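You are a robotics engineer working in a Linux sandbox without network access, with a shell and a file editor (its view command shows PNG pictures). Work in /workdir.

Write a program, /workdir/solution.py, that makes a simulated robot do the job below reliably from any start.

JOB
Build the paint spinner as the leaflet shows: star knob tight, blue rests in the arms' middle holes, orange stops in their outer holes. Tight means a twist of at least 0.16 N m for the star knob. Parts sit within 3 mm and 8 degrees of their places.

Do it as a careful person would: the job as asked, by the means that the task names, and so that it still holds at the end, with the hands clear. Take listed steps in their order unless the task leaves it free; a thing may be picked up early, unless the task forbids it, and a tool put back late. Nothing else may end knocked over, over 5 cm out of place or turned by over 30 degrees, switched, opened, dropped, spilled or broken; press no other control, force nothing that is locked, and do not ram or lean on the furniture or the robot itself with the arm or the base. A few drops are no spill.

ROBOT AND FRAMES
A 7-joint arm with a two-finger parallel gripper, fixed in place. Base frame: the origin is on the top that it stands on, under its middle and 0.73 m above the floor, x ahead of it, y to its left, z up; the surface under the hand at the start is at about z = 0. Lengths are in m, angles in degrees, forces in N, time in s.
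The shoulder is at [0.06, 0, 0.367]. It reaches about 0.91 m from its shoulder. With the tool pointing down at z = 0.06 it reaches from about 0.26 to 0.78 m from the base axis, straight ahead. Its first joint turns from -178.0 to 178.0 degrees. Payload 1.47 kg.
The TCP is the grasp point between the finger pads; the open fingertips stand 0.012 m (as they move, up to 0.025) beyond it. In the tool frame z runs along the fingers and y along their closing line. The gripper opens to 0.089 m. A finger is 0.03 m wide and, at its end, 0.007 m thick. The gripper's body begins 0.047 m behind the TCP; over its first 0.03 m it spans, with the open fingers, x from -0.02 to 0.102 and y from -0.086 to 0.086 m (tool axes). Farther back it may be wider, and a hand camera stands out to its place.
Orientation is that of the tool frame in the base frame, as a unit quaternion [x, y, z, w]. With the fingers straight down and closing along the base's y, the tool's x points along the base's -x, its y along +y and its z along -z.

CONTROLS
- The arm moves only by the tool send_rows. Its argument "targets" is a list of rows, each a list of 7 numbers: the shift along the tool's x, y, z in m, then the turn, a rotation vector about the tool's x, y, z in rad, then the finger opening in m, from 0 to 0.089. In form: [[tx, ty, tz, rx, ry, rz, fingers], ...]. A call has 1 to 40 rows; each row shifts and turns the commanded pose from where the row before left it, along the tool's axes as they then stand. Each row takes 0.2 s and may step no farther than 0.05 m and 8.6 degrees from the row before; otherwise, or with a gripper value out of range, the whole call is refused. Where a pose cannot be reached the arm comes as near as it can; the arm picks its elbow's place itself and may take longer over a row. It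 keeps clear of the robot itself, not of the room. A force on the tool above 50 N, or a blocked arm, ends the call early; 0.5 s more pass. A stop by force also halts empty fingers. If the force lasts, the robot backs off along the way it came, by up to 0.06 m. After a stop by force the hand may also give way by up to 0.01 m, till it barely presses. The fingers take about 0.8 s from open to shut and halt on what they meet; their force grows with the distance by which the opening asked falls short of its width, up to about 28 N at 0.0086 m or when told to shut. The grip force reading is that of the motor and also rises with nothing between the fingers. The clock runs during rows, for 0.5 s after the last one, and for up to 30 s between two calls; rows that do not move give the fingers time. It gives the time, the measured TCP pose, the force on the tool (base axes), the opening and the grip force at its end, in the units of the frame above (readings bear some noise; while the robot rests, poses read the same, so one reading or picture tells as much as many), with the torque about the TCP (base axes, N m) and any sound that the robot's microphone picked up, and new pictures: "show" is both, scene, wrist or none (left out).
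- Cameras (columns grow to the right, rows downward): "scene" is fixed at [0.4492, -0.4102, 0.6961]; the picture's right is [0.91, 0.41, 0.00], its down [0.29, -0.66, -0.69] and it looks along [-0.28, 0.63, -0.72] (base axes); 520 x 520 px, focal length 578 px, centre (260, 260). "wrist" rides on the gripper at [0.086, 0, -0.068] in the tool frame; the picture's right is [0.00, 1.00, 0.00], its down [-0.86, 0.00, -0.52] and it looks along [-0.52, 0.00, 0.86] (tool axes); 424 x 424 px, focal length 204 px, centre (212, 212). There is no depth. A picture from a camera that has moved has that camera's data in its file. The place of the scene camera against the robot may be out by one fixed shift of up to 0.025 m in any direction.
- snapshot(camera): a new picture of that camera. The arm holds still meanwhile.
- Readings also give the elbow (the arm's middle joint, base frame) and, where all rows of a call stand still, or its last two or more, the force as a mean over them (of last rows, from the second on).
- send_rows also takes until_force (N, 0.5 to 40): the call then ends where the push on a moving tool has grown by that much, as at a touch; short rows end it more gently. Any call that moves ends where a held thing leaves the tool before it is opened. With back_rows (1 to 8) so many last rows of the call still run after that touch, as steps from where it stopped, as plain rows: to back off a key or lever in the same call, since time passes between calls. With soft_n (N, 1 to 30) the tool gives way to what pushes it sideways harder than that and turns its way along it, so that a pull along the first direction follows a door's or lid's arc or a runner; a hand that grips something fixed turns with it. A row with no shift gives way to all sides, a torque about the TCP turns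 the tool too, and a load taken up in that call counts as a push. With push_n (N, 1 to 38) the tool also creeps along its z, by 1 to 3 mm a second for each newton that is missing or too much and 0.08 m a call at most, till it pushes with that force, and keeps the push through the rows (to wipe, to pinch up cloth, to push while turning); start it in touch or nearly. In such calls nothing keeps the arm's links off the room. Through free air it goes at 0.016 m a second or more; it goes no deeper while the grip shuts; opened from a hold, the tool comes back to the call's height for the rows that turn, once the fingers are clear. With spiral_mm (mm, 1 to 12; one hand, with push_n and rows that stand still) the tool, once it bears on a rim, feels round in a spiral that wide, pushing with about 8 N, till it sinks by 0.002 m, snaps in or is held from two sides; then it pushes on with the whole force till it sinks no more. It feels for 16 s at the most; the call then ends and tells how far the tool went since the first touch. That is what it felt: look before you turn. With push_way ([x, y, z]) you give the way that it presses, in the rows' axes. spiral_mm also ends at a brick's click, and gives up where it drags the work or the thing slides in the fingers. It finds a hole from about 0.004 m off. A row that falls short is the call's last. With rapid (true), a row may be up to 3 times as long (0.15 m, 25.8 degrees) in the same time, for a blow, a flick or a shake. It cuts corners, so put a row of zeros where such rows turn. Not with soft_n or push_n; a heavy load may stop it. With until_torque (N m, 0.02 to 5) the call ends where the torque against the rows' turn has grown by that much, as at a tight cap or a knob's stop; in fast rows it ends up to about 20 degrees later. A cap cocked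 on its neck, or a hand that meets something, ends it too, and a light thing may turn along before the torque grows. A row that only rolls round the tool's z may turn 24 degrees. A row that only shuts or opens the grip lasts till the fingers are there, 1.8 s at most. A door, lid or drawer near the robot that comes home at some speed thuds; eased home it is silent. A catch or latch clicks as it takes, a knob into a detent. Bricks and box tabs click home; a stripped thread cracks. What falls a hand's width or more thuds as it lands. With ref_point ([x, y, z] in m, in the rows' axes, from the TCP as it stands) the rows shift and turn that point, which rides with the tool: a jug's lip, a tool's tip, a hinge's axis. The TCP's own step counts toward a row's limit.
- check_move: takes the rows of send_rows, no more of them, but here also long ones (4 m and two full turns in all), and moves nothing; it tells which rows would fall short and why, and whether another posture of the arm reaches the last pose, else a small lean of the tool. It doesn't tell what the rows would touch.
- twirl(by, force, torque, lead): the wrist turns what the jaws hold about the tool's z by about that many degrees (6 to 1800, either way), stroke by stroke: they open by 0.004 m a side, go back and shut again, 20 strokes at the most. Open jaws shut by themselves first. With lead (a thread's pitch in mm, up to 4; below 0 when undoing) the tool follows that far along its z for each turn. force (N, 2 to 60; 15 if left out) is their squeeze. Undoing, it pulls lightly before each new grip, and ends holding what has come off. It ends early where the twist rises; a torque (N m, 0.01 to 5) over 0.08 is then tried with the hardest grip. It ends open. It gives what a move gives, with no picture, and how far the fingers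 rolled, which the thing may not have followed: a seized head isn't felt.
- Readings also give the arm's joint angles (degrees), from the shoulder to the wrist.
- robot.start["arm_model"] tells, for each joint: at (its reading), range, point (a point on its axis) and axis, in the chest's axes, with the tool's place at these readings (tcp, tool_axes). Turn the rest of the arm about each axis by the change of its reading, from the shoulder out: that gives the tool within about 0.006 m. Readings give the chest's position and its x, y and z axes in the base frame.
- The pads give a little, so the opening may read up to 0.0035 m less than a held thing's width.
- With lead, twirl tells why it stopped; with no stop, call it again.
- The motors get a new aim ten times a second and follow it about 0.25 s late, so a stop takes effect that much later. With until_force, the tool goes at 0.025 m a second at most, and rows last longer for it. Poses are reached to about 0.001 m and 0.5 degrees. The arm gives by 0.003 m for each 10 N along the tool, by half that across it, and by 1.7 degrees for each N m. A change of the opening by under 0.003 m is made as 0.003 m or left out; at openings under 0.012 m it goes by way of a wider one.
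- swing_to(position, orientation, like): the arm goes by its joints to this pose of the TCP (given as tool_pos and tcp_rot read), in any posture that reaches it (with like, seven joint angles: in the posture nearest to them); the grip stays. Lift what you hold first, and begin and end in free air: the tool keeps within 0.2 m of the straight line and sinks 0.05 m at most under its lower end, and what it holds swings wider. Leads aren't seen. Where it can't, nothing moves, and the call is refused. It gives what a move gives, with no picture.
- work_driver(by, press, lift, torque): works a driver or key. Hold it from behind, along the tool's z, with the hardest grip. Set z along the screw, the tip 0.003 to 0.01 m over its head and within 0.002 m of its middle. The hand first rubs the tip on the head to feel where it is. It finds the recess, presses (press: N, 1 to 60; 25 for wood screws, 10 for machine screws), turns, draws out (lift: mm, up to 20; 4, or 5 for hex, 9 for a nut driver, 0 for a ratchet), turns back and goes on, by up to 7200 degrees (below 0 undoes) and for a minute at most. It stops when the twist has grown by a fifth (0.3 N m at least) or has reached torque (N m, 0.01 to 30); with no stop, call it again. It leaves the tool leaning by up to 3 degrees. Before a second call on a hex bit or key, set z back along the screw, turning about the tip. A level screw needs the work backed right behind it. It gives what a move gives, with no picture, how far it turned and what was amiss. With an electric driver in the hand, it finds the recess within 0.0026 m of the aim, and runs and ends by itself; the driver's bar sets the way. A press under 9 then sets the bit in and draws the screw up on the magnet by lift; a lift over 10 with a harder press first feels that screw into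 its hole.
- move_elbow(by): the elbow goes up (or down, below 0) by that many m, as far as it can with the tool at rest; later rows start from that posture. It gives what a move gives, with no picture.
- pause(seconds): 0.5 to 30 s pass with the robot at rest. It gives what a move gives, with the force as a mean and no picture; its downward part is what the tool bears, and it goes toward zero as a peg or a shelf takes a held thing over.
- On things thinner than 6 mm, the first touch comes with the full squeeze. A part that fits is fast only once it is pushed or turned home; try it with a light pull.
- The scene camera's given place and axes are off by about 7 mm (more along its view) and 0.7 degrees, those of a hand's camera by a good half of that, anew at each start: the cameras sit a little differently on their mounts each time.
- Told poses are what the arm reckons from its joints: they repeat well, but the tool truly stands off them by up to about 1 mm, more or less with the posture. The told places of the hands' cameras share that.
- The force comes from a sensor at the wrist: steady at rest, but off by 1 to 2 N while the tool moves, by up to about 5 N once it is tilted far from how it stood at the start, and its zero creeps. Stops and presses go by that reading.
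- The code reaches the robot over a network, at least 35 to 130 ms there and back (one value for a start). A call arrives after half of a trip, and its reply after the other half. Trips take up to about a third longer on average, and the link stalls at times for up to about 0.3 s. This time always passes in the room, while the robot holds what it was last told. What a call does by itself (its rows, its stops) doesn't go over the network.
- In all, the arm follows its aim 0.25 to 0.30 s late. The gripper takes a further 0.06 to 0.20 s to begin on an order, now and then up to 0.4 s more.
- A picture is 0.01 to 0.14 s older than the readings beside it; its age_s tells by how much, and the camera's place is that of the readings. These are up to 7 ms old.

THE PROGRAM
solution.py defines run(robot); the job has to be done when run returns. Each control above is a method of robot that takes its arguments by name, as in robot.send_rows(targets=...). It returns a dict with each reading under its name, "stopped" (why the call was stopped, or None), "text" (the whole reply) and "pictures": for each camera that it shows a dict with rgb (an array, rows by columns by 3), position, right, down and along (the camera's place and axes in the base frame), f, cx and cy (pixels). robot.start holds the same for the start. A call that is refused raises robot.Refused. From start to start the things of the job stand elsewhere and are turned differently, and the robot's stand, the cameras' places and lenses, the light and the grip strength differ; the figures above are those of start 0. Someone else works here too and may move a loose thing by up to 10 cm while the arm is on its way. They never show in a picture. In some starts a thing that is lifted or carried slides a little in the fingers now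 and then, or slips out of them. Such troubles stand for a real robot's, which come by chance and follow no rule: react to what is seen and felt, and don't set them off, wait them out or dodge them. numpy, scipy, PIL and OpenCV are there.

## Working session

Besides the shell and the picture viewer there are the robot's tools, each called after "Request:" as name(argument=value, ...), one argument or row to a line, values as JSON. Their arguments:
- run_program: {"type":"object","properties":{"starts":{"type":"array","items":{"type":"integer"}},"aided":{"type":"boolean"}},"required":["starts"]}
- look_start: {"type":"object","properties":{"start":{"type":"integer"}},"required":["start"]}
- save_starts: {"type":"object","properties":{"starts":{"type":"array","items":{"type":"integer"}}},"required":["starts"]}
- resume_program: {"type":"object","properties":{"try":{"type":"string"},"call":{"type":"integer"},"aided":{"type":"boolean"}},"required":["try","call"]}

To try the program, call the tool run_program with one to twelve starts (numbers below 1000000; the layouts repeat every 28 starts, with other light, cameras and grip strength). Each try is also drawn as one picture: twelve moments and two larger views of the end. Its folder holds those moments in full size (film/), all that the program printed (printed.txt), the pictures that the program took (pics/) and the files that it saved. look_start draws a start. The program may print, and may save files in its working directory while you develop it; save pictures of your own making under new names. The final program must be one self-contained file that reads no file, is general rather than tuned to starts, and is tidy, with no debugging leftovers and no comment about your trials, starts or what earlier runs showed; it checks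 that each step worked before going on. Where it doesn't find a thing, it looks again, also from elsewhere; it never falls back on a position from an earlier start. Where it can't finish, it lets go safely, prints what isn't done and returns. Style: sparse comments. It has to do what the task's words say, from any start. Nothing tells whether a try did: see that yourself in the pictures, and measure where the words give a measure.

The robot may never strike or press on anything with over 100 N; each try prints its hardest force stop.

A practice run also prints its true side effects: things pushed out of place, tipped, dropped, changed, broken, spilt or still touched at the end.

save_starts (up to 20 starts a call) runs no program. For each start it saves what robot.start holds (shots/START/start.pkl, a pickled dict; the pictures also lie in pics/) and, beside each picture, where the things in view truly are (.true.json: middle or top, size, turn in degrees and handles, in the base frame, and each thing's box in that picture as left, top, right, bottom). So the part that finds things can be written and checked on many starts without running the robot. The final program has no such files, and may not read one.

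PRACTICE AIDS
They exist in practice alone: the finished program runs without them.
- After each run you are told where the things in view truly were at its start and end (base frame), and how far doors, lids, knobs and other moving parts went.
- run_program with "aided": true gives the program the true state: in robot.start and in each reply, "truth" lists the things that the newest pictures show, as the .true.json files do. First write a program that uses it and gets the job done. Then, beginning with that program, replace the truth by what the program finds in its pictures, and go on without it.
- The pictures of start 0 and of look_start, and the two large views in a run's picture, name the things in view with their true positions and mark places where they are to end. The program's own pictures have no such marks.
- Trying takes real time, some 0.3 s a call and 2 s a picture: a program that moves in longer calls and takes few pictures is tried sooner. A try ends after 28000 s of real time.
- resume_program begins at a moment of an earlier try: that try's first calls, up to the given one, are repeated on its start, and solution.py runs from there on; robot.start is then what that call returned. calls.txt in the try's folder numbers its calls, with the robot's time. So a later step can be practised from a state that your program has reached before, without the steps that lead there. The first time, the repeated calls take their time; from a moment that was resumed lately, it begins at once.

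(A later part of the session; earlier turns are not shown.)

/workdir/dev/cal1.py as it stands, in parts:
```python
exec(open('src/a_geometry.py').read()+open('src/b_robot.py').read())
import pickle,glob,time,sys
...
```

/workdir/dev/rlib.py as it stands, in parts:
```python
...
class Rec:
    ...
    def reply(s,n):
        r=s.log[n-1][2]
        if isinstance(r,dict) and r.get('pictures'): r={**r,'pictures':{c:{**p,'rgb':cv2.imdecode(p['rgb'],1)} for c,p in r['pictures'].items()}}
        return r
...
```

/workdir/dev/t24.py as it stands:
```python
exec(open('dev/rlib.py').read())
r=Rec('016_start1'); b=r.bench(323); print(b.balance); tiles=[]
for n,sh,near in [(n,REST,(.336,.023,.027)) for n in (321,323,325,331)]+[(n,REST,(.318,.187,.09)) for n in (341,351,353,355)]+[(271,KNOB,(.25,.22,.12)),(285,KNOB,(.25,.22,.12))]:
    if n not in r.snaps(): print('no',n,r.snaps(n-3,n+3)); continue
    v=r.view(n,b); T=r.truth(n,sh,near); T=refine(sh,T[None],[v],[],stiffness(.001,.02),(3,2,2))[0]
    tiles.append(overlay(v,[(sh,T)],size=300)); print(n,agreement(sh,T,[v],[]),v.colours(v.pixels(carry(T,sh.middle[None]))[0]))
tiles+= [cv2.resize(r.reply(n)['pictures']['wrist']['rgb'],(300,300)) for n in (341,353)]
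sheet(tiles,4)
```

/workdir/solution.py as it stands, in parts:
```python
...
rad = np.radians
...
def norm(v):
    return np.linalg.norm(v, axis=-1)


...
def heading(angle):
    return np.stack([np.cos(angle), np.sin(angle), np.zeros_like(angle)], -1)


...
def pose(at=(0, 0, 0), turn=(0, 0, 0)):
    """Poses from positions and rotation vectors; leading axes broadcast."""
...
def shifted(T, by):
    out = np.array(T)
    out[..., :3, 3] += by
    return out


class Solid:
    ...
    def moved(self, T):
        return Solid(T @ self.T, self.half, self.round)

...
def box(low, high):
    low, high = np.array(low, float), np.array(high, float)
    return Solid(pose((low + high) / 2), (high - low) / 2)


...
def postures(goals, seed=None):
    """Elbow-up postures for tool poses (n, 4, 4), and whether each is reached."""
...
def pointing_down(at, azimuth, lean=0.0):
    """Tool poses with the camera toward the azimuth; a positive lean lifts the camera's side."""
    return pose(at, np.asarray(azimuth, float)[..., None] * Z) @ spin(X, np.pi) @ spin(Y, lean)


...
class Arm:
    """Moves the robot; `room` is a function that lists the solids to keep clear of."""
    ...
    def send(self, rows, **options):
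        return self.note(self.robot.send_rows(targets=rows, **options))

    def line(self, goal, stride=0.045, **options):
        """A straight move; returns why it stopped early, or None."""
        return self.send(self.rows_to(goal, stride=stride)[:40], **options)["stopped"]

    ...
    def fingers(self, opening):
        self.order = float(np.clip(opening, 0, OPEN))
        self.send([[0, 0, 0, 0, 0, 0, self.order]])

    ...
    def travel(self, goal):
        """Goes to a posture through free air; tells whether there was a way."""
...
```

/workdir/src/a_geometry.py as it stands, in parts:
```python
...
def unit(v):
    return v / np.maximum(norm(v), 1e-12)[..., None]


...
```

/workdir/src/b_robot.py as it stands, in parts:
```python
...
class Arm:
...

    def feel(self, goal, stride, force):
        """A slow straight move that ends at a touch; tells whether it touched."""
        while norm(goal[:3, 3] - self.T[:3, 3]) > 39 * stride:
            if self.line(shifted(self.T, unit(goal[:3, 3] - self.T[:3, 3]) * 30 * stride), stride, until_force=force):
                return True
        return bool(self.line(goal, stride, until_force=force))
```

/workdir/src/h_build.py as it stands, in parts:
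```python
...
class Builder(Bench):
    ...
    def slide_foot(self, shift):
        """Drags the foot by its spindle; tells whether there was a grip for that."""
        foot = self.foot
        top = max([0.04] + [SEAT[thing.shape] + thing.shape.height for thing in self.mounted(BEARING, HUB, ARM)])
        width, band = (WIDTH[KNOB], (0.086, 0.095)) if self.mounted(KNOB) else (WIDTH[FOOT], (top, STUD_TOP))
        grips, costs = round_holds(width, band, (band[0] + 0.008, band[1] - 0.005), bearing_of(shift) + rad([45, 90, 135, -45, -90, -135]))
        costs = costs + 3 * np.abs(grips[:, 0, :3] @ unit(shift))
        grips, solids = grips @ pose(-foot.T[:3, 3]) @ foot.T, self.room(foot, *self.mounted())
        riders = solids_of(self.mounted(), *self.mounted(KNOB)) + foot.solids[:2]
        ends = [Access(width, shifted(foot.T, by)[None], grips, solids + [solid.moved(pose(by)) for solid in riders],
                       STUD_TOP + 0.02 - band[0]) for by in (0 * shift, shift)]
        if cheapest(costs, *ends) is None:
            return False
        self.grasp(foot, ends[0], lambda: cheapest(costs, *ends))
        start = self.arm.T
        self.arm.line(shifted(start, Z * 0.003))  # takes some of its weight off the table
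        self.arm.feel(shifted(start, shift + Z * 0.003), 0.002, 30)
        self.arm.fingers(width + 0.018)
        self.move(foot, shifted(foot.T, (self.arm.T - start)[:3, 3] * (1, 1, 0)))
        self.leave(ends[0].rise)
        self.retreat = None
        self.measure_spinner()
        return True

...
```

View /workdir/start0/pics/000_scene.png

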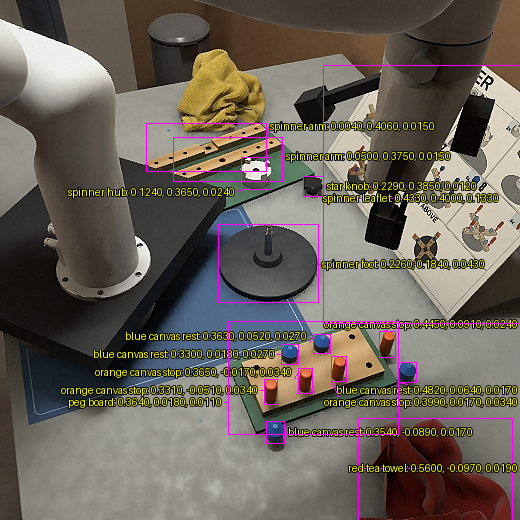

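```bash
cd /workdir; cut -c1-190 runs/016_start0/printed.txt | head -150; ls runs/016_start0
```

```text
[15 14s cpu25] stock {} leaflet 3 cloths 6
[21 52s cpu27]  identify arm 3 0.68 err [ 0.4 -0.1 -1.3] tilt 180/180 yaw -0.0 true [ 50. 375.  15.]
[27 63s cpu28]  identify arm 3 0.63 err [-0.7  0.4 -1.4] tilt 0/0 yaw -0.2 true [  4. 406.  15.]
[31 70s cpu29]  identify foot 2 0.04 err [51.1 48.7 -3.1] tilt 0/0 true [172. 133.  43.]
[31 70s cpu33] camera [ 0.3  0.6 -2. ] [ 0.5  0.2 -0. ]
[35 79s cpu33]  spinner 2 False err [54.7 49.8  1.5] tilt 0/0
[35 79s cpu34]  spinner 1 True err [-0.3 -0.8  0.2] tilt 0/0
[39 83s cpu34]  spinner 2 True err [ 0.1 -0.4  1.4] tilt 0/0
[43 87s cpu34]  confirm err [ 0.2 -0.2  1. ] tilt 0/0 true [172. 133.  43.]
[48 97s cpu34]  grasp foot tool az -45 lean -30 side -0 grip [35.7  0.  88.7] pitch -29.9 w 0.0076
[58 122s cpu35]  spinner 2 True err [-0.2 -0.6  0.5] tilt 0/0
[58 122s cpu35]  slid [84.9 84.9  0. ] 60 err [-0.2 -0.6  0.5] tilt 0/0 true [260. 217.  43.]
[63 127s cpu35]  identify bearing 2 0.47 err [ 0.7 -0.2  0.2] tilt 0/0 true [ 57. 261.  13.]
[65 131s cpu36]  identify bearing 3 0.56 err [ 0.6 -0.1  0.2] tilt 0/0 true [ 57. 261.  13.]
[70 136s cpu36]  confirm err [ 0.6 -0.3  0.2] tilt 0/0 true [ 57. 261.  13.]
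[74 142s cpu36]  grasp bearing tool az 90 lean -0 side -0 grip [-5.2 -0.  26.9] pitch -0.0 w 0.034
[80 148s cpu36]  in hand 0.65 err [-1.2 -0.7 -0.6] tilt 0/0 tool az 45 lean 0 side 0 grip [-5.8 -0.1 27.4] pitch 0.1 w 0.034
[80 148s cpu36]  spinner 1 True err [-0.6 -0.9  0.2] tilt 0/0
   stop 86 send_rows stopped in row 14: the force on the tool changed by as much as was asked; the commanded po [-1.9, 0.3, -0.7] [0.2638, 0.2199, 0.0986]
   stop 90 send_rows stopped in row 4: the force on the tool changed by as much as was asked; the commanded pos [-0.7, -0.4, 0.4] [0.2636, 0.2202, 0.0528]
[90 164s cpu36]  lower True -0.8 [-0.7, -0.4, 0.4] [ 0. -0.  0.]
[97 174s cpu37]  spinner 2 True err [-0.6 -0.6  0.5] tilt 0/0
[97 174s cpu37]  spinner 2 True err [-0.6 -0.6  0.5] tilt 0/0
[97 174s cpu37]  seat bearing 0.2 0.65 err [-0.2 -0.3  0.7] tilt 0/0 true [260. 217.  31.]
[97 174s cpu37] MOUNTED bearing
[101 180s cpu38]  identify hub 2 0.54 err [ 0.2 -0.2  0.3] tilt 0/0 yaw 0.1 true [124. 365.  24.]
[105 183s cpu38]  confirm err [0.1 0.3 1.3] tilt 0/0 yaw 0.1 true [124. 365.  24.]
[113 193s cpu38]  grasp hub tool az 87 lean -0 side -0 grip [-0.3 -0.  26.2] pitch -0.0 w 0.0561
[119 199s cpu39]  in hand 0.60 err [1.2 1.1 1.2] tilt 0/0 yaw 0.0 tool az 45 lean -0 side 0 grip [ 0.5 -0.1 26.6] pitch -0.3 w 0.0561
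[119 199s cpu39]  spinner 1 True err [-0.6 -0.8  0. ] tilt 0/0
   stop 126 send_rows stopped in row 11: the force on the tool changed by as much as was asked; the commanded po [0.6, 0.4, -0.6] [0.2597, 0.2169, 0.0702]
   stop 130 send_rows stopped in row 5: the force on the tool changed by as much as was asked; the commanded pos [0.1, 0.3, 0.8] [0.2596, 0.2169, 0.064]
[130 215s cpu39]  lower True 1.4 [0.1, 0.3, 0.8] [ 0. -0.  0.]
[137 225s cpu39]  spinner 2 True err [-0.5 -0.6  0.2] tilt 0/0
[137 225s cpu39]  spinner 2 True err [-0.5 -0.6  0.2] tilt 0/0
[137 225s cpu39]  seat hub 0.5 0.53 err [ 0.2 -0.6  0.2] tilt 0/0 yaw 0.2 true [259. 217.  52.]
[137 225s cpu39] MOUNTED hub
[141 231s cpu40]  identify arm 2 0.74 err [-0.2 -0.   0.3] tilt 0/0 yaw -0.2 true [  4. 406.  15.]
[145 235s cpu40]  confirm err [-0.2  0.2  0.2] tilt 0/0 yaw -0.1 true [  4. 406.  15.]
[149 242s cpu40]  grasp arm tool az 56 lean 0 side 0 grip [44.4 -0.  27.1] pitch 0.0 w 0.0279
[156 250s cpu41]  in hand 0.72 err [-0.2 -0.4 -0. ] tilt 0/0 yaw 0.1 tool az 60 lean -0 side 0 grip [44.5 -0.1 26.9] pitch 0.3 w 0.0279
[156 250s cpu41]  spinner 1 True err [-0.2 -0.8  0.5] tilt 0/0|err [ 0.5 -0.9  0.6] tilt 0/0 yaw -0.7
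   stop 163 send_rows stopped in row 4: the force on the tool changed by as much as was asked; the commanded pos [-0.2, -0.5, 0.7] [0.2372, 0.1778, 0.0853]
[163 261s cpu41]  lower True 0.1 [-0.2, -0.5, 0.7] [ 0. -0.  0.]
[170 271s cpu41]  spinner 2 True err [-0.3 -0.5  0.2] tilt 0/0|err [ 0.5 -0.3 -0.2] tilt 0/0 yaw -0.0
[170 271s cpu41]  spinner 2 True err [-0.3 -0.5  0.2] tilt 0/0|err [ 0.5 -0.3 -0.2] tilt 1/0 yaw 0.0
[170 271s cpu42]  seat arm -0.1 0.70 err [-0.2 -0.4  0. ] tilt 0/0 yaw -0.4 true [260. 217.  65.]
[170 271s cpu42] MOUNTED arm
[174 276s cpu42]  identify arm 2 0.83 err [ 0.2 -0.4  0.3] tilt 180/180 yaw -0.1 true [ 50. 375.  15.]
[178 279s cpu43]  confirm err [ 0.2 -0.6  0.3] tilt 180/180 yaw -0.5 true [ 50. 375.  15.]
[182 285s cpu43]  grasp arm tool az 55 lean 0 side -0 grip [45.5  0.  14. ] pitch 180.0 w 0.0279
[188 292s cpu43]  in hand 0.73 err [0.3 0.4 0.3] tilt 180/180 yaw -0.1 tool az -30 lean -0 side -0 grip [45.6 -0.3 13.7] pitch 179.9 w 0.0279
[188 292s cpu43]  spinner 1 True err [-0.4 -0.6  0.3] tilt 0/0|err [-0.1 -0.4  0.3] tilt 0/0 yaw -0.3
   stop 196 send_rows stopped in row 4: the force on the tool changed by as much as was asked; the commanded pos [-0.6, -0.6, 0.9] [0.2204, 0.2397, 0.0862]
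[196 304s cpu43]  lower True 0.2 [-0.6, -0.6, 0.9] [-0.  0.  0.]
[203 313s cpu44]  spinner 2 True err [-0.1 -0.8  0.3] tilt 0/0|err [ 0.  -0.7  0.6] tilt 0/0 yaw -0.3
[203 313s cpu44]  spinner 2 True err [-0.1 -0.8  0.3] tilt 0/0|err [ 0.  -0.7  0.6] tilt 0/0 yaw -0.3
[203 313s cpu44]  seat arm -0.4 0.70 err [-0.2 -0.7 -0. ] tilt 180/0 yaw 89.4 true [260. 217.  65.]
[203 313s cpu44] MOUNTED arm
[208 319s cpu45]  identify star knob 2 0.54 err [-0.3 -0.6  0.7] tilt 0/0 true [229. 385.  12.]
[213 325s cpu45]  confirm err [-0.3 -0.2  0.5] tilt 0/0 true [229. 385.  12.]
[220 334s cpu45]  grasp star knob tool az 97 lean -0 side -0 grip [ 0.7  0.  35.4] pitch -0.0 w 0.0336
[226 340s cpu45]  in hand 0.25 err [-0.3  0.6 -0.2] tilt 3/0 tool az 45 lean 0 side -0 grip [ 0.1 -0.4 35.8] pitch 2.8 w 0.0336
[226 340s cpu45]  spinner 1 True err [-0.7 -0.9  0.2] tilt 0/0|err [-0.7 -0.7  0.3] tilt 179/0 yaw 89.4|err [-0.7 -0.7  0.2] tilt 1/0 yaw -0.4
   stop 232 send_rows stopped in row 11: the force on the tool changed by as much as was asked; the commanded po [0.7, -0.1, 0.1] [0.2584, 0.2157, 0.1163]
[232 348s cpu45]  lower True 7.4 [0.7, -0.1, 0.1] [ 0. -0.  0.]
   twirl [0.2586, 0.2161, 0.1131] 0.0508 fingers rolled: 720.0; strokes: 6
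   twirl [0.2583, 0.2153, 0.1111] 0.0504 fingers rolled: 720.0; strokes: 6
   twirl [0.2586, 0.2157, 0.11] 0.0508 fingers rolled: 720.0; strokes: 6
   stop 236 twirl the twist at the wrist rose to the torque asked for [0.3, 0.5, 0.5] [0.2586, 0.2157, 0.11]
   twirl [0.2586, 0.2157, 0.11] 0.0508 fingers rolled: 1.0; strokes: 2; stopped: the twist at the wrist rose to the torque asked for
[243 528s cpu46]  spinner 2 True err [ 0.  -0.8  0. ] tilt 0/0|err [ 0.2 -0.6  0.3] tilt 179/0 yaw 89.7|err [ 0.1 -0.8  0.2] tilt 0/0 yaw -0.0
[243 528s cpu46]  spinner 2 True err [ 0.  -0.8  0. ] tilt 0/0|err [ 0.2 -0.6  0.3] tilt 179/0 yaw 89.7|err [ 0.2 -0.8  0.2] tilt 0/0 yaw -0.0
[243 528s cpu46]  seat star knob -0.2 0.48 err [-0.2 -0.7 -0. ] tilt 0/0 true [259. 217.  85.]
[243 528s cpu46] MOUNTED star knob
[249 537s cpu47]  identify blue rest 2 0.50 err [-1.1 -0.3  0.6] tilt 0/0 true [354. -89.  17.]
[252 540s cpu47]  identify blue rest 3 0.49 err [-1.  -0.3  0.6] tilt 0/0 true [354. -89.  17.]
[257 545s cpu48]  confirm err [-1.1 -0.3  0.7] tilt 0/0 true [354. -89.  17.]
[262 552s cpu48]  grasp blue rest tool az -32 lean -0 side -0 grip [ 0.3 -0.  40. ] pitch -0.0 w 0.0216
[269 560s cpu48]  in hand 0.33 err [ 0.6 -0.4  1.4] tilt 1/1 tool az 60 lean 0 side -0 grip [ 1.5 -0.1 40.8] pitch -0.4 w 0.0216
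[269 560s cpu48]  spinner 1 True err [-0.2 -1.8  0. ] tilt 0/0|err [-0.  -1.2 -0.2] tilt 180/0 yaw 89.7|err [ 0.2 -1.   0.1] tilt 0/0 yaw -0.1
[275 568s cpu48]  lower True -0.2 [0.1, 0.9, 1.4] [ 0. -0.  0.]
[279 572s cpu48]  spinner 1 True err [-0.5 -1.8 -0. ] tilt 0/0|err [-0.4 -0.4 -0.1] tilt 179/0 yaw -89.9|err [-0.3 -0.4 -0.1] tilt 0/0 yaw 0.1
[279 572s cpu48]  seat blue rest 0.4 0.39 err [-0.5 -0.3  0.1] tilt 0/0 true [299. 285.  77.]
[279 572s cpu48] MOUNTED blue rest
[284 579s cpu49]  identify blue rest 2 0.37 err [-0.2 -0.7  0.1] tilt 0/0 true [482.  64.  17.]
[287 585s cpu50]  identify blue rest 3 0.47 err [-0.  -0.9  0.6] tilt 0/0 true [482.  64.  17.]
[292 591s cpu50]  confirm err [-0.1 -0.8  0.6] tilt 0/0 true [482.  64.  17.]
[300 600s cpu50]  grasp blue rest tool az -9 lean -0 side -0 grip [-0.1  0.  39.9] pitch -0.0 w 0.0216
[306 607s cpu51]  in hand 0.21 err [-0.7 -0.1  0.4] tilt 0/0 tool az -30 lean 0 side -0 grip [-0.3 -0.2 39.9] pitch -0.3 w 0.0216
[306 607s cpu51]  spinner 1 True err [-0.8 -0.3  0.1] tilt 0/0|err [-0.5  0.2 -0.1] tilt 179/0 yaw 90.0|err [-0.5  0.4  0. ] tilt 1/0 yaw 0.3
   stop 312 send_rows stopped in row 14: the force on the tool changed by as much as was asked; the commanded po [-0.6, 0.0, 1.6] [0.3291, 0.1759, 0.0987]
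[312 616s cpu51]  lower True -1.3 [-0.6, 0.0, 1.6] [-0.  0.  0.]
[316 620s cpu51]  spinner 1 True err [-0.6 -0.5  0. ] tilt 0/0|err [-0.5  0.1 -0.1] tilt 180/0 yaw -90.0|err [-0.3  0.3 -0. ] tilt 2/0 yaw 0.3
[316 620s cpu51]  seat blue rest 0.4 0.28 err [-0.2 -0.6  0.2] tilt 0/0 true [328. 177.  77.]
[316 620s cpu51] MOUNTED blue rest
[320 624s cpu51]  identify blue rest 2 0.43 err [-0.8  0.   0.6] tilt 0/0 true [330.  18.  27.]
[322 629s cpu52]  identify blue rest 3 0.39 err [-0.8  0.2  0.7] tilt 0/0 true [330.  18.  27.]
[324 633s cpu52]  identify blue rest 3 0.38 err [-0.8  0.1  0.6] tilt 0/0 true [330.  18.  27.]
[328 636s cpu53]  confirm err [-0.8  0.4  0.5] tilt 0/0 true [330.  18.  27.]
[336 645s cpu53]  grasp blue rest tool az -7 lean 0 side 0 grip [ 0.1 -0.  39.9] pitch 0.0 w 0.0221
[343 654s cpu53]  in hand 0.34 err [ 0.3 -0.5 -0.2] tilt 1/0 tool az 150 lean -0 side -0 grip [-0.4 -0.  40.2] pitch 0.5 w 0.0221
[343 654s cpu53]  spinner 1 True err [ 1.1 -1.4  0.1] tilt 0/0|err [ 0.  -0.2  0.2] tilt 180/0 yaw -89.9|err [ 0.7  0.1 -0.2] tilt 0/0 yaw -0.4
[346 660s cpu53]  lower True -1.2 [-0.6, 0.7, 1.5] [0. 0. 0.]
[350 664s cpu53]  spinner 1 True err [ 1.  -1.  -0.1] tilt 0/0|err [ 0.1 -0.1 -0. ] tilt 180/0 yaw 89.8|err [ 0.4  0.2 -0.3] tilt 1/0 yaw -0.4
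[350 664s cpu53]  seat blue rest 0.4 0.32 err [0.1 0.1 0.2] tilt 0/0 true [190. 256.  77.]
[350 664s cpu53] MOUNTED blue rest
[355 671s cpu54]  identify blue rest 2 0.38 err [0.1 0.2 0.7] tilt 0/0 true [363.  52.  27.]
[357 676s cpu54]  identify blue rest 3 0.40 err [0.1 0.  0.8] tilt 0/0 true [363.  52.  27.]
[359 678s cpu55]  identify blue rest 3 0.38 err [0.2 0.  0.7] tilt 0/0 true [363.  52.  27.]
[363 682s cpu55]  confirm err [0.1 0.1 0.7] tilt 0/0 true [363.  52.  27.]
[367 689s cpu55]  grasp blue rest tool az -12 lean 0 side -0 grip [-5.3  0.  40. ] pitch 0.0 w 0.0221
[373 695s cpu56]  in hand 0.21 err [ 0.2 -0.6  0.5] tilt 0/0 tool az 59 lean 0 side 0 grip [-5.1 -0.  40.3] pitch -0.0 w 0.0221
[373 695s cpu56]  spinner 1 True err [ 0.4 -0.8  0.7] tilt 0/0|err [-0.2 -0.1  0.7] tilt 180/0 yaw 89.8|err [-0.1  0.   0.7] tilt 1/0 yaw -0.0
[379 703s cpu56]  lower True -1.0 [-0.5, 0.2, 1.7] [ 0. -0.  0.]
[383 707s cpu56]  spinner 1 True err [ 0.4 -0.7  0.5] tilt 0/0|err [-0.   0.1  0.6] tilt 179/0 yaw 89.8|err [0.  0.2 0.6] tilt 0/0 yaw -0.0
[383 707s cpu56]  seat blue rest -0.1 0.35 err [-0.1 -0.1  0.3] tilt 0/0 true [219. 147.  77.]
[383 707s cpu56] MOUNTED blue rest
[388 714s cpu56]  identify orange stop 2 0.63 err [-0.3 -0.   0.1] tilt 0/0 true [331. -51.  34.]
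[392 719s cpu57]  confirm err [-0.3 -0.1 -0.2] tilt 0/0 true [331. -51.  34.]
[396 725s cpu57]  grasp orange stop tool az 2 lean 0 side -0 grip [ 0.3 -0.  45. ] pitch -0.0 w 0.0155
[403 735s cpu57]  in hand 0.40 err [ 0.  -0.5 -0.8] tilt 1/0 tool az 60 lean 0 side -0 grip [-0.3 -0.1 45. ] pitch 0.8 w 0.0155
[403 735s cpu58]  spinner 1 True err [-0.4 -1.8  0. ] tilt 0/0|err [-0.5 -0.5 -0.2] tilt 179/0 yaw 89.4|err [-0.5 -0.4  0. ] tilt 0/0 yaw -0.1
[409 743s cpu58]  lower True -1.3 [-0.5, 0.0, 1.5] [ 0. -0.  0.]
[413 747s cpu58]  spinner 1 True err [-0.7 -1.9  0. ] tilt 0/0|err [-0.6 -0.4 -0.2] tilt 179/0 yaw 89.6|err [-0.6 -0.3 -0.2] tilt 0/0 yaw 0.2
[413 747s cpu58]  seat orange stop 0.6 0.59 err [ 0.1 -0.9 -0.2] tilt 0/0 true [313. 312.  84.]
[413 747s cpu58] MOUNTED orange stop
[417 754s cpu58]  identify orange stop 2 0.56 err [-0.4 -0.2 -0.2] tilt 0/0 true [365. -17.  34.]
[421 760s cpu59]  confirm err [-0.5 -0.2 -0.4] tilt 0/0 true [365. -17.  34.]
[425 766s cpu59]  grasp orange stop tool az 2 lean 0 side -0 grip [-0.1  0.  48.8] pitch -0.0 w 0.0155
[431 773s cpu59]  in hand 0.34 err [ 0.8 -0.6  0.8] tilt 2/0 tool az -30 lean 0 side -0 grip [-0.4 -0.1 49.7] pitch 1.7 w 0.0155
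[431 773s cpu59]  spinner 1 True err [-1.1  0.2  0.1] tilt 0/0|err [-1.2 -0.   0.1] tilt 179/180 yaw -0.1|err [-0.8 -0.2 -0.2] tilt 2/180 yaw -89.5
[433 778s cpu59]  lower True -1.0 [-0.6, -0.1, 1.1] [-0.  0.  0.]
[437 782s cpu59]  spinner 1 True err [-1.1 -0.3 -0. ] tilt 0/0|err [-1.  -0.6 -0.2] tilt 179/0 yaw 89.9|err [-0.8 -0.5 -0.1] tilt 2/0 yaw 0.5
[437 782s cpu59]  seat orange stop -0.2 0.52 err [-0.7  0.1 -1.1] tilt 1/0 true [354. 161.  84.]
[437 782s cpu59] MOUNTED orange stop
[441 787s cpu60]  identify orange stop 2 0.67 err [-0.4 -0.2 -0.2] tilt 0/0 true [399.  17.  34.]
[445 791s cpu61]  confirm err [-0.8 -0.  -0.2] tilt 0/0 true [399.  17.  34.]
[452 800s cpu61]  grasp orange stop tool az 6 lean -0 side -0 grip [ 0.3  0.  44.9] pitch 0.0 w 0.016
[459 808s cpu61]  in hand 0.44 err [ 0.1 -0.2 -1.2] tilt 1/0 tool az 150 lean 0 side -0 grip [-0.2 -0.2 45.1] pitch 0.7 w 0.016
[459 808s cpu61]  spinner 1 True err [ 1.3 -1.4  0.1] tilt 0/0|err [ 0.4 -1.4  0. ] tilt 179/0 yaw 89.9|err [ 0.7 -1.1 -0.3] tilt 0/0 yaw -0.1
[464 816s cpu61]  lower True -0.5 [-0.5, -0.1, 1.5] [0. 0. 0.]
[468 820s cpu61]  spinner 1 True err [ 1.5 -1.1  0.1] tilt 0/0|err [ 0.5 -1.1 -0.1] tilt 179/0 yaw 89.9|err [ 0.8 -0.7 -0.7] tilt 1/0 yaw -0.1
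[468 820s cpu61]  seat orange stop 0.6 0.60 err [ 0.2 -0.1 -1.2] tilt 1/0 true [164. 271.  84.]
[468 820s cpu61] MOUNTED orange stop
[473 827s cpu62]  identify orange stop 2 0.69 err [ 0.5 -1.  -0.2] tilt 0/0 true [445.  91.  24.]
[478 832s cpu63]  confirm err [ 0.1 -1.1 -0.1] tilt 0/0 true [445.  91.  24.]
[482 838s cpu63]  grasp orange stop tool az 39 lean -15 side 0 grip [ 7.   0.  44.5] pitch -15.0 w 0.016
[489 845s cpu63]  in hand 0.39 err [-0.4 -0.   0.6] tilt 1/0 tool az 60 lean -15 side -0 grip [ 6.6 -0.1 44.4] pitch -14.6 w 0.016
[489 845s cpu63]  spinner 1 True err [-0.3 -0.6  0.4] tilt 0/0|err [-0.8 -0.5  0.3] tilt 180/0 yaw 89.9|err [-0.5 -0.3  0.7] tilt 0/0 yaw 0.1
calls.txt
film
film.png
pics
printed.txt
rec.pkl
solution.py
```

```bash
cd /workdir; cat dev/p3.py; cut -c1-220 runs/017_start1/printed.txt | head -60; cut -c1-220 runs/017_start2/printed.txt | head -60
```

```text
def run(robot):
    tr={t['name']:t for t in robot.start['truth']}
    c=np.array(tr['spinner foot']['centre'])*(1,1,0)
    lf=tr.get('spinner leaflet',dict(centre=[0.466,0.337],yaw=-42)); T=pose((*lf['centre'][:2],0),Z*rad(lf['yaw']))
    room=[box((-0.21,-0.01,0),(0.21,0.01,0.3)).moved(T@pose((0,-0.09,0),X*rad(-27))),box((-0.21,0.04,0),(0.21,0.1,0.26)).moved(T)]
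    arm=Arm(robot,lambda:room)
    def snap(tag):
        r=robot.snapshot(camera='wrist')
        f=[x for x in r['truth'] if 'foot' in x['name']][0]; print(tag,f['centre'],f['tilt'],arm.reply['tool_pos'],arm.reply['contact_force'],arm.reply['ft_torque'],arm.opening,(arm.reply['stopped'] or '')[:18]); return np.array(f['centre'])*(1,1,0)
    def go(T):
        q,ok=postures(T[None]); assert ok[0]; arm.travel(q[0])
    def snap(tag):
        r=robot.snapshot(camera='wrist'); f=[x for x in r['truth'] if 'foot' in x['name']][0]; return np.array(f['centre'])*(1,1,0)
    for z,opening,stride in ((0.097,0,0.002),(0.064,0.017,0.002),(0.097,0,0.004),(0.06,0.017,0.004)):
      for way in (45,225):
        arm.fingers(0.03); c0=c
        go(pointing_down(c+Z*0.14,rad(135)))
        arm.line(pointing_down(c+Z*z,rad(135))); arm.fingers(opening)
        st=arm.line(shifted(arm.T,heading(rad(way))*0.04),stride=stride,until_force=17); r=arm.reply
        arm.fingers(0.03); c=snap(' open'); print(z,opening,stride,way,np.round((c-c0)*1000),r['contact_force'],r['tool_pos'][2],(st or '')[:45])
        arm.line(shifted(arm.T,Z*0.07))
0.097 0 0.002 45 [0. 0. 0.] [-1.5, -1.6, 0.2] 0.0972 stopped in row 6: the force on the tool chang
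0.097 0 0.002 225 [-22. -23.   0.] [7.4, 6.5, 0.0] 0.0976 
Traceback (most recent call last):
  File "solution.py", line 395, in run
    go(pointing_down(c+Z*0.14,rad(135)))
    ~~^^^^^^^^^^^^^^^^^^^^^^^^^^^^^^^^^^
  File "solution.py", line 389, in go
    q,ok=postures(T[None]); assert ok[0]; arm.travel(q[0])
                                   ~~^^^
AssertionError
0.097 0 0.002 45 [0. 0. 0.] [-1.3, -0.8, 0.6] 0.0975 stopped in row 6: the force on the tool chang
0.097 0 0.002 225 [-23. -24.   0.] [6.5, 7.1, -0.3] 0.0977 
Traceback (most recent call last):
  File "solution.py", line 395, in run
    go(pointing_down(c+Z*0.14,rad(135)))
    ~~^^^^^^^^^^^^^^^^^^^^^^^^^^^^^^^^^^
  File "solution.py", line 389, in go
    q,ok=postures(T[None]); assert ok[0]; arm.travel(q[0])
                                   ~~^^^
AssertionError
```

```bash
cd /workdir; cat > dev/p4.py <<'EOF'
def run(robot):
    tr={t['name']:t for t in robot.start['truth']}
    c=np.array(tr['spinner foot']['centre'])*(1,1,0)
    lf=tr.get('spinner leaflet',dict(centre=[0.466,0.337],yaw=-42)); T=pose((*lf['centre'][:2],0),Z*rad(lf['yaw']))
    room=[box((-0.21,-0.01,0),(0.21,0.01,0.3)).moved(T@pose((0,-0.09,0),X*rad(-27))),box((-0.21,0.04,0),(0.21,0.1,0.26)).moved(T)]
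    arm=Arm(robot,lambda:room)
    def go(T):
        q,ok=postures(T[None]); assert ok[0]; arm.travel(q[0])
    def snap():
        r=robot.snapshot(camera='wrist'); f=[x for x in r['truth'] if 'foot' in x['name']][0]; return np.array(f['centre'])*(1,1,0)
    arm.fingers(0.03)
    go(pointing_down(c+Z*0.14,rad(135))); c=snap(); home=c
    for name,opening,lift,slope in VARIANTS:
      for way in (45,225):
        arm.fingers(0.03); c0=c
        arm.line(pointing_down(c+Z*0.12,rad(135)))
        arm.line(pointing_down(c+Z*0.064,rad(135))); arm.fingers(opening)
        if lift: arm.line(shifted(arm.T,Z*lift))
        f0=arm.reply['contact_force']
        d=heading(rad(way))*0.04 if way==45 else home-c
        st=arm.line(shifted(arm.T,d+Z*slope*norm(d)),stride=0.002,until_force=17); r=arm.reply
        arm.fingers(0.03); c=snap(); print(name,way,np.round((c-c0)*1000),f0,r['contact_force'],r['tool_pos'][2],(st or '')[:20])
        arm.line(shifted(arm.T,Z*0.06))
VARIANTS=[('cage up',0.016,0,0.25),('grip',0,0,0),('grip lift',0,0.005,0),('cage',0.016,0,0),('grip ramp',0,0.002,0.08),('grip',0,0,0)]
EOF
cat src/a_*.py src/b_*.py dev/p4.py > solution.py
```

```text
(no output)
```

Request:
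run_program(
  starts=[1,2],
  aided=true,
)

```text
start 1: the program ran to its end; ended at 123 s after 103 calls; force stops 0; side effects: none; picture: runs/018_start1/film.png
truly, at the start (base frame, m): spinner foot middle [0.226, 0.184, 0.043], turned -45.0 degrees; spinner hub middle [0.079, 0.328, 0.024], turned -41.0 degrees; spinner arm middle [-0.008, 0.416, 0.015], turned 49.0 degrees; spinner arm middle [0.035, 0.379, 0.015], turned 49.0 degrees; blue canvas rest middle [0.303, -0.011, 0.027], turned -44.0 degrees; blue canvas rest middle [0.336, 0.023, 0.027], turned -44.0 degrees; blue canvas rest middle [0.37, 0.058, 0.027], turned -44.0 degrees; blue canvas rest middle [0.383, 0.126, 0.017], turned -47.0 degrees; orange canvas stop middle [0.339, -0.046, 0.034], turned -44.0 degrees; orange canvas stop middle [0.372, -0.012, 0.034], turned -44.0 degrees; orange canvas stop middle [0.406, 0.023, 0.034], turned -44.0 degrees; orange canvas stop middle [0.439, 0.057, 0.034], turned -44.0 degrees; star knob middle [0.162, 0.409, 0.02], turned 4.0 degrees; red tea towel middle [0.56, -0.097, 0.019], its own corners [[0.561, -0.046, 0.001], [0.475, -0.085, 0.024], [0.479, -0.14, 0.003], [0.655, -0.185, 0.001]], 33% lying open; peg board middle [0.371, 0.023, 0.011], turned -44.0 degrees
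truly, at the end (base frame, m): spinner foot middle [0.226, 0.185, 0.043], turned -45.0 degrees; spinner hub middle [0.079, 0.328, 0.024], turned -41.0 degrees; spinner arm middle [-0.008, 0.416, 0.015], turned 49.0 degrees; spinner arm middle [0.035, 0.379, 0.015], turned 49.0 degrees; blue canvas rest middle [0.303, -0.011, 0.027], turned -44.0 degrees; blue canvas rest middle [0.336, 0.023, 0.027], turned -44.0 degrees; blue canvas rest middle [0.37, 0.058, 0.027], turned -44.0 degrees; blue canvas rest middle [0.383, 0.126, 0.017], turned -47.0 degrees; orange canvas stop middle [0.339, -0.046, 0.034], turned -44.0 degrees; orange canvas stop middle [0.372, -0.012, 0.034], turned -44.0 degrees; orange canvas stop middle [0.406, 0.023, 0.034], turned -44.0 degrees; orange canvas stop middle [0.439, 0.057, 0.034], turned -44.0 degrees; star knob middle [0.162, 0.409, 0.02], turned 4.0 degrees; peg board middle [0.371, 0.023, 0.011], turned -44.0 degrees; spinner leaflet middle [0.466, 0.337, 0.133], turned -42.0 degrees; spinner parts board middle [0.044, 0.371, 0.004], turned -41.0 degrees
cage up 45 [8. 8. 0.] [-0.1, 0.0, 0.2] [-0.4, -1.0, 1.3] 0.0678 stopped in row 14: t
cage up 225 [ 0. -1.  0.] [-0.3, 0.2, 0.3] [6.7, 7.5, -4.8] 0.0678 
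grip 45 [0. 0. 0.] [1.1, 0.6, 0.3] [-0.6, 0.1, 0.3] 0.0637 stopped in row 6: th
grip 225 [-4. -2.  0.] [-1.6, -2.0, 1.5] [7.2, 4.3, 0.0] 0.0648 
grip lift 45 [30. 29.  0.] [0.6, 0.4, -16.0] [0.0, 0.2, -19.6] 0.0696 
grip lift 225 [-34. -33.   0.] [0.6, -0.4, -15.8] [-0.1, 0.3, -19.6] 0.0724 
cage 45 [0. 0. 0.] [0.1, 0.0, 0.1] [0.3, 0.6, 0.4] 0.0629 stopped in row 8: th
cage 225 [0. 0. 0.] [-0.1, 0.4, 0.4] [-0.1, 0.2, 0.2] 0.0637 
grip ramp 45 [1. 1. 0.] [1.4, 1.8, -13.8] [2.6, 1.6, -9.6] 0.0644 stopped in row 4: th
grip ramp 225 [-1. -1.  0.] [-0.8, -0.8, -14.6] [0.2, 0.2, -19.4] 0.0649 
grip 45 [0. 0. 0.] [-1.3, -1.4, 0.3] [0.2, 1.0, 0.5] 0.0637 stopped in row 5: th
grip 225 [0. 0. 0.] [-0.5, -1.4, 2.2] [-0.6, -1.6, 4.6] 0.0629

start 2: the program ran to its end; ended at 118 s after 103 calls; force stops 0; side effects: none; picture: runs/018_start2/film.png
truly, at the start (base frame, m): spinner foot middle [0.226, 0.184, 0.043], turned -45.0 degrees; thrust bearing middle [0.023, 0.27, 0.013], turned -55.0 degrees; spinner hub middle [0.111, 0.316, 0.024], turned -22.0 degrees; spinner arm middle [0.024, 0.425, 0.015], turned 35.0 degrees; spinner arm middle [0.056, 0.379, 0.015], turned 35.0 degrees; blue canvas rest middle [0.252, -0.025, 0.017], turned 80.0 degrees; blue canvas rest middle [0.33, 0.018, 0.027], turned -45.0 degrees; blue canvas rest middle [0.363, 0.052, 0.027], turned -45.0 degrees; blue canvas rest middle [0.361, 0.108, 0.017], turned 160.0 degrees; orange canvas stop middle [0.331, -0.051, 0.034], turned -45.0 degrees; orange canvas stop middle [0.365, -0.017, 0.034], turned -45.0 degrees; orange canvas stop middle [0.399, 0.017, 0.034], turned -45.0 degrees; orange canvas stop middle [0.457, 0.11, 0.008], turned 135.0 degrees; star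 knob middle [0.216, 0.376, 0.02], turned -70.0 degrees; peg board middle [0.364, 0.018, 0.011], turned -45.0 degrees; spinner leaflet middle [0.385, 0.43, 0.133], turned -46.0 degrees
truly, at the end (base frame, m): spinner foot middle [0.229, 0.185, 0.043], turned -45.0 degrees; thrust bearing middle [0.023, 0.27, 0.013], turned -55.0 degrees; spinner hub middle [0.111, 0.316, 0.024], turned -22.0 degrees; spinner arm middle [0.024, 0.425, 0.015], turned 35.0 degrees; spinner arm middle [0.056, 0.379, 0.015], turned 35.0 degrees; blue canvas rest middle [0.252, -0.025, 0.017], turned 80.0 degrees; blue canvas rest middle [0.33, 0.018, 0.027], turned -45.0 degrees; blue canvas rest middle [0.363, 0.052, 0.027], turned -45.0 degrees; orange canvas stop middle [0.331, -0.051, 0.034], turned -45.0 degrees; orange canvas stop middle [0.365, -0.017, 0.034], turned -45.0 degrees; orange canvas stop middle [0.399, 0.017, 0.034], turned -45.0 degrees; orange canvas stop middle [0.457, 0.11, 0.008], turned 135.0 degrees; star knob middle [0.216, 0.376, 0.02], turned -70.0 degrees; peg board middle [0.364, 0.018, 0.011], turned -45.0 degrees; spinner parts board middle [0.063, 0.369, 0.004], turned -55.0 degrees; spinner leaflet middle [0.385, 0.43, 0.133], turned -46.0 degrees
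cage up 45 [3. 2. 0.] [0.1, -0.1, -0.2] [-0.1, 0.0, -0.1] 0.0652 stopped in row 10: t
cage up 225 [0. 0. 0.] [-0.1, 0.0, 0.2] [2.0, 2.3, -1.6] 0.065 
grip 45 [0. 0. 0.] [-0.3, -0.3, 4.8] [0.0, 0.3, 0.8] 0.0648 stopped in row 6: th
grip 225 [0. 0. 0.] [-1.8, -1.5, 6.1] [3.0, -0.4, 4.5] 0.0642 
grip lift 45 [28. 29.  0.] [0.0, 0.7, -19.6] [0.2, 0.0, -19.5] 0.0691 
grip lift 225 [-30. -30.   0.] [0.0, 0.4, -19.8] [0.2, -0.1, -19.5] 0.0738 
cage 45 [1. 1. 0.] [-0.1, 0.0, 0.0] [-1.0, -1.2, 1.1] 0.063 stopped in row 9: th
cage 225 [0. 0. 0.] [0.1, 0.1, -0.1] [0.9, 0.6, -0.5] 0.0634 
grip ramp 45 [2. 1. 0.] [0.5, 2.0, -9.5] [2.8, 4.1, 0.2] 0.0639 stopped in row 5: th
grip ramp 225 [-2. -2.  0.] [0.8, 2.2, -11.2] [3.4, 2.5, -13.7] 0.0638 
grip 45 [1. 0. 0.] [0.3, 0.8, 1.1] [0.5, 0.6, -0.5] 0.063 stopped in row 6: th
grip 225 [0. 0. 0.] [-0.9, -1.8, 5.9] [3.3, 0.8, 0.9] 0.0638
```

```bash
cd /workdir; python3 - <<'EOF'
s=open('dev/p4.py').read()
s=s[:s.index('    for name,opening')]+'''    for name,kw,stride in VARIANTS:
      for way in (45,225):
        arm.fingers(0.03); c0=c
        arm.line(pointing_down(c+Z*0.12,rad(135)))
        arm.line(pointing_down(c+Z*0.064,rad(135))); arm.fingers(0)
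        up=arm.T[2,:3].tolist()
        arm.send([[0]*6+[0]]*4,push_n=13,push_way=up)
        f0=arm.reply['contact_force']
        d=heading(rad(way))*0.04 if way==45 else home-c
        fs=[]
        for k in range(kw.get('n',1)):
            try: st=arm.line(shifted(arm.T,d/kw.get('n',1)),stride=stride,**({'push_n':13,'push_way':up} if kw.get('push',1) else {}),**({'until_force':kw['u']} if 'u' in kw else {}))
            except robot.Refused as e: print(e); st=None
            r=arm.reply; fs.append(r['contact_force'])
        arm.fingers(0.03); c=snap(); print(name,way,np.round((c-c0)*1000),f0,fs,r['tool_pos'][2],(st or '')[:30])
        arm.line(shifted(arm.T,Z*0.06))
VARIANTS=[('push u17',dict(u=17),0.002),('push 5',dict(n=5),0.002),('push slow u17',dict(u=17),0.001),('nopush 8',dict(n=8,push=0),0.002)]
'''
open('dev/p4.py','w').write(s)
EOF
cat src/a_*.py src/b_*.py dev/p4.py > solution.py
```

```text
(no output)
```

Request:
run_program(
  starts=[1,2],
  aided=true,
)

```text
start 1: the program ran to its end; ended at 119 s after 97 calls; force stops 0; side effects: none; picture: runs/019_start1/film.png
truly, at the start (base frame, m): spinner foot middle [0.226, 0.184, 0.043], turned -45.0 degrees; spinner hub middle [0.079, 0.328, 0.024], turned -41.0 degrees; spinner arm middle [-0.008, 0.416, 0.015], turned 49.0 degrees; spinner arm middle [0.035, 0.379, 0.015], turned 49.0 degrees; blue canvas rest middle [0.303, -0.011, 0.027], turned -44.0 degrees; blue canvas rest middle [0.336, 0.023, 0.027], turned -44.0 degrees; blue canvas rest middle [0.37, 0.058, 0.027], turned -44.0 degrees; blue canvas rest middle [0.383, 0.126, 0.017], turned -47.0 degrees; orange canvas stop middle [0.339, -0.046, 0.034], turned -44.0 degrees; orange canvas stop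 middle [0.372, -0.012, 0.034], turned -44.0 degrees; orange canvas stop middle [0.406, 0.023, 0.034], turned -44.0 degrees; orange canvas stop middle [0.439, 0.057, 0.034], turned -44.0 degrees; star knob middle [0.162, 0.409, 0.02], turned 4.0 degrees; red tea towel middle [0.56, -0.097, 0.019], its own corners [[0.561, -0.046, 0.001], [0.475, -0.085, 0.024], [0.479, -0.14, 0.003], [0.655, -0.185, 0.001]], 33% lying open; peg board middle [0.371, 0.023, 0.011], turned -44.0 degrees
truly, at the end (base frame, m): spinner foot middle [0.228, 0.185, 0.043], turned -52.0 degrees; spinner hub middle [0.079, 0.328, 0.024], turned -41.0 degrees; spinner arm middle [-0.008, 0.416, 0.015], turned 49.0 degrees; spinner arm middle [0.035, 0.379, 0.015], turned 49.0 degrees; blue canvas rest middle [0.303, -0.011, 0.027], turned -44.0 degrees; blue canvas rest middle [0.336, 0.023, 0.027], turned -44.0 degrees; blue canvas rest middle [0.37, 0.058, 0.027], turned -44.0 degrees; blue canvas rest middle [0.383, 0.126, 0.017], turned -47.0 degrees; orange canvas stop middle [0.339, -0.046, 0.034], turned -44.0 degrees; orange canvas stop middle [0.372, -0.012, 0.034], turned -44.0 degrees; orange canvas stop middle [0.406, 0.023, 0.034], turned -44.0 degrees; orange canvas stop middle [0.439, 0.057, 0.034], turned -44.0 degrees; star knob middle [0.162, 0.409, 0.02], turned 4.0 degrees; peg board middle [0.371, 0.023, 0.011], turned -44.0 degrees; spinner leaflet middle [0.466, 0.337, 0.133], turned -42.0 degrees; spinner parts board middle [0.044, 0.371, 0.004], turned -41.0 degrees
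push u17 45 [3. 3. 0.] [-0.4, -0.6, -17.8] [[2.2, -1.5, -0.2]] 0.0639 stopped in row 4: the force on
push u17 225 [-2. -2.  0.] [-2.2, -2.6, -10.6] [[2.0, 1.3, -15.6]] 0.0643 
push 5 45 [28. 28.  0.] [-0.6, -2.2, -12.5] [[-5.5, -6.9, 10.8], [-0.5, -0.5, -18.2], [-0.3, 0.0, -18.5], [-1.0, -1.3, -15.6], [-2.0, -1.9, -10.3]] 0.0658 
push 5 225 [-27. -27.   0.] [-2.0, -3.6, -11.0] [[3.0, 2.4, -12.6], [2.7, 2.7, -14.4], [3.3, 2.8, -11.2], [2.7, 1.9, -10.6], [2.3, 3.7, -13.3]] 0.0658 
push slow u17 45 [4. 2. 0.] [0.4, 0.1, -19.3] [[2.1, 2.3, -8.0]] 0.0644 stopped in row 4: the force on
push slow u17 225 [-5. -4.  0.] [0.1, 0.1, -19.2] [[2.1, 0.2, -12.2]] 0.0646 
nopush 8 45 [27. 28.  0.] [-2.4, -3.4, -5.9] [[-6.7, -7.7, 0.1], [-7.2, -7.9, 2.3], [-9.9, -7.3, 6.0], [-3.2, -3.3, -14.5], [-3.7, -3.6, -10.0], [-5.9, -4.8, -4.4], [-5.8, -4.7, -5.2], [-6.5, -4.4, -4.9]] 0.0637 
nopush 8 225 [-26. -27.   0.] [-0.2, -0.5, -18.2] [[-0.1, 0.0, -15.9], [0.7, -0.4, -18.3], [0.1, 1.2, -14.9], [1.3, 0.6, -14.8], [0.6, 1.3, -14.0], [3.0, 2.3, -12.2], [2.5, 2.2, -12.5], [2.6, 1.0, -12.4]] 0.0672

start 2: the program ran to its end; ended at 117 s after 97 calls; force stops 0; side effects: none; picture: runs/019_start2/film.png
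truly, at the start (base frame, m): spinner foot middle [0.226, 0.184, 0.043], turned -45.0 degrees; thrust bearing middle [0.023, 0.27, 0.013], turned -55.0 degrees; spinner hub middle [0.111, 0.316, 0.024], turned -22.0 degrees; spinner arm middle [0.024, 0.425, 0.015], turned 35.0 degrees; spinner arm middle [0.056, 0.379, 0.015], turned 35.0 degrees; blue canvas rest middle [0.252, -0.025, 0.017], turned 80.0 degrees; blue canvas rest middle [0.33, 0.018, 0.027], turned -45.0 degrees; blue canvas rest middle [0.363, 0.052, 0.027], turned -45.0 degrees; blue canvas rest middle [0.361, 0.108, 0.017], turned 160.0 degrees; orange canvas stop middle [0.331, -0.051, 0.034], turned -45.0 degrees; orange canvas stop middle [0.365, -0.017, 0.034], turned -45.0 degrees; orange canvas stop middle [0.399, 0.017, 0.034], turned -45.0 degrees; orange canvas stop middle [0.457, 0.11, 0.008], turned 135.0 degrees; star knob middle [0.216, 0.376, 0.02], turned -70.0 degrees; peg board middle [0.364, 0.018, 0.011], turned -45.0 degrees; spinner leaflet middle [0.385, 0.43, 0.133], turned -46.0 degrees
truly, at the end (base frame, m): spinner foot middle [0.228, 0.184, 0.043], turned -43.0 degrees; thrust bearing middle [0.023, 0.27, 0.013], turned -55.0 degrees; spinner hub middle [0.111, 0.316, 0.024], turned -22.0 degrees; spinner arm middle [0.024, 0.425, 0.015], turned 35.0 degrees; spinner arm middle [0.056, 0.379, 0.015], turned 35.0 degrees; blue canvas rest middle [0.252, -0.025, 0.017], turned 80.0 degrees; blue canvas rest middle [0.33, 0.018, 0.027], turned -45.0 degrees; blue canvas rest middle [0.363, 0.052, 0.027], turned -45.0 degrees; orange canvas stop middle [0.331, -0.051, 0.034], turned -45.0 degrees; orange canvas stop middle [0.365, -0.017, 0.034], turned -45.0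 degrees; orange canvas stop middle [0.399, 0.017, 0.034], turned -45.0 degrees; orange canvas stop middle [0.457, 0.11, 0.008], turned 135.0 degrees; star knob middle [0.216, 0.376, 0.02], turned -70.0 degrees; peg board middle [0.364, 0.018, 0.011], turned -45.0 degrees; spinner parts board middle [0.063, 0.369, 0.004], turned -55.0 degrees; spinner leaflet middle [0.385, 0.43, 0.133], turned -46.0 degrees
push u17 45 [4. 4. 0.] [-0.8, -0.9, -18.8] [[2.0, 2.6, -1.2]] 0.064 stopped in row 4: the force on
push u17 225 [-3. -3.  0.] [-1.7, -4.1, -11.2] [[2.7, 0.8, -13.9]] 0.0639 
push 5 45 [28. 28.  0.] [-1.2, -1.8, -13.6] [[-3.6, -4.8, 3.5], [-2.3, -2.1, -13.4], [-2.5, -2.0, -12.8], [-1.1, -2.6, -14.2], [1.8, 0.8, -21.2]] 0.0634 
push 5 225 [-27. -27.   0.] [-1.5, -2.0, -14.0] [[2.8, 2.4, -13.2], [3.2, 3.1, -14.0], [2.2, 1.9, -12.7], [3.2, 2.4, -11.4], [2.4, 2.3, -13.3]] 0.0647 
push slow u17 45 [0. 2. 0.] [-0.9, -0.6, -17.2] [[-3.0, -3.8, -0.1]] 0.065 stopped in row 4: the force on
push slow u17 225 [-2. -4.  0.] [-3.2, -2.4, -10.3] [[-2.7, 3.0, -11.5]] 0.0635 
nopush 8 45 [28. 28.  0.] [0.0, -1.1, -16.9] [[-0.3, 0.2, -19.4], [-0.1, -0.3, -19.8], [-0.7, -0.6, -16.4], [-5.0, -4.1, -8.2], [-2.4, -3.6, -11.9], [-4.3, -3.2, -9.2], [-2.1, -2.3, -11.6], [-2.2, -4.7, -10.8]] 0.0649 
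nopush 8 225 [-26. -28.   0.] [-0.8, 0.0, -15.8] [[0.2, 0.1, -17.9], [0.9, -0.2, -16.0], [1.2, 0.1, -16.7], [0.1, 0.8, -17.6], [0.2, 0.3, -18.2], [0.3, -0.1, -18.2], [0.1, 0.0, -18.3], [-0.3, -0.3, -18.2]] 0.0647
```

```bash
cd /workdir; export OMP_NUM_THREADS=1 OPENBLAS_NUM_THREADS=1; python3 - <<'EOF'
import re
s=open('src/b_robot.py').read()
s=s.replace('''    def feel(self, goal, stride, force):
        """A slow straight move that ends at a touch; tells whether it touched."""
        while norm(goal[:3, 3] - self.T[:3, 3]) > 39 * stride:
            if self.line(shifted(self.T, unit(goal[:3, 3] - self.T[:3, 3]) * 30 * stride), stride, until_force=force):
                return True
        return bool(self.line(goal, stride, until_force=force))
''','''    def feel(self, goal, stride, force, **options):
        """A slow straight move that ends at a touch; tells whether it touched."""
        for _ in range(int(norm(goal[:3, 3] - self.T[:3, 3]) / (36 * stride))):
            part = shifted(self.T, unit(goal[:3, 3] - self.T[:3, 3]) * 36 * stride)
            if self.line(part, stride, until_force=force, **options):
                return True
        return bool(self.line(goal, stride, until_force=force, **options))
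''')
open('src/b_robot.py','w').write(s)
s=open('src/h_build.py').read()
s=s.replace('''        self.arm.line(shifted(start, Z * 0.003))  # takes some of its weight off the table
        self.arm.feel(shifted(start, shift + Z * 0.003), 0.002, 30)
''','''        self.arm.feel(shifted(start, shift), 0.002, 35, push_n=10, push_way=start[2, :3].tolist())  # bears half its weight
''')
open('src/h_build.py','w').write(s)
EOF
python3 dev/t24.py
```

```text
[1. 1. 1.]
321 0.32677703989521834 [[28.9 38.5 60.6]]
323 0.2766791636224996 [[31.  50.6 81.9]]
325 0.4331167294439081 [[ 44.4  86.2 155. ]]
331 0.29644947062077254 [[26.9 38.5 62.8]]
341 0.22531918040144439 [[11.7 21.3 38.1]]
351 0.2218473129480198 [[34.8 53.1 83.3]]
353 0.2699145595862144 [[34.8 51.8 82.6]]
355 0.20381277562214456 [[29.5 43.8 68.4]]
271 0.40530661118140937 [[17.9 15.6 12.2]]
285 0.43697449387227355 [[22.7 18.9 17. ]]
```

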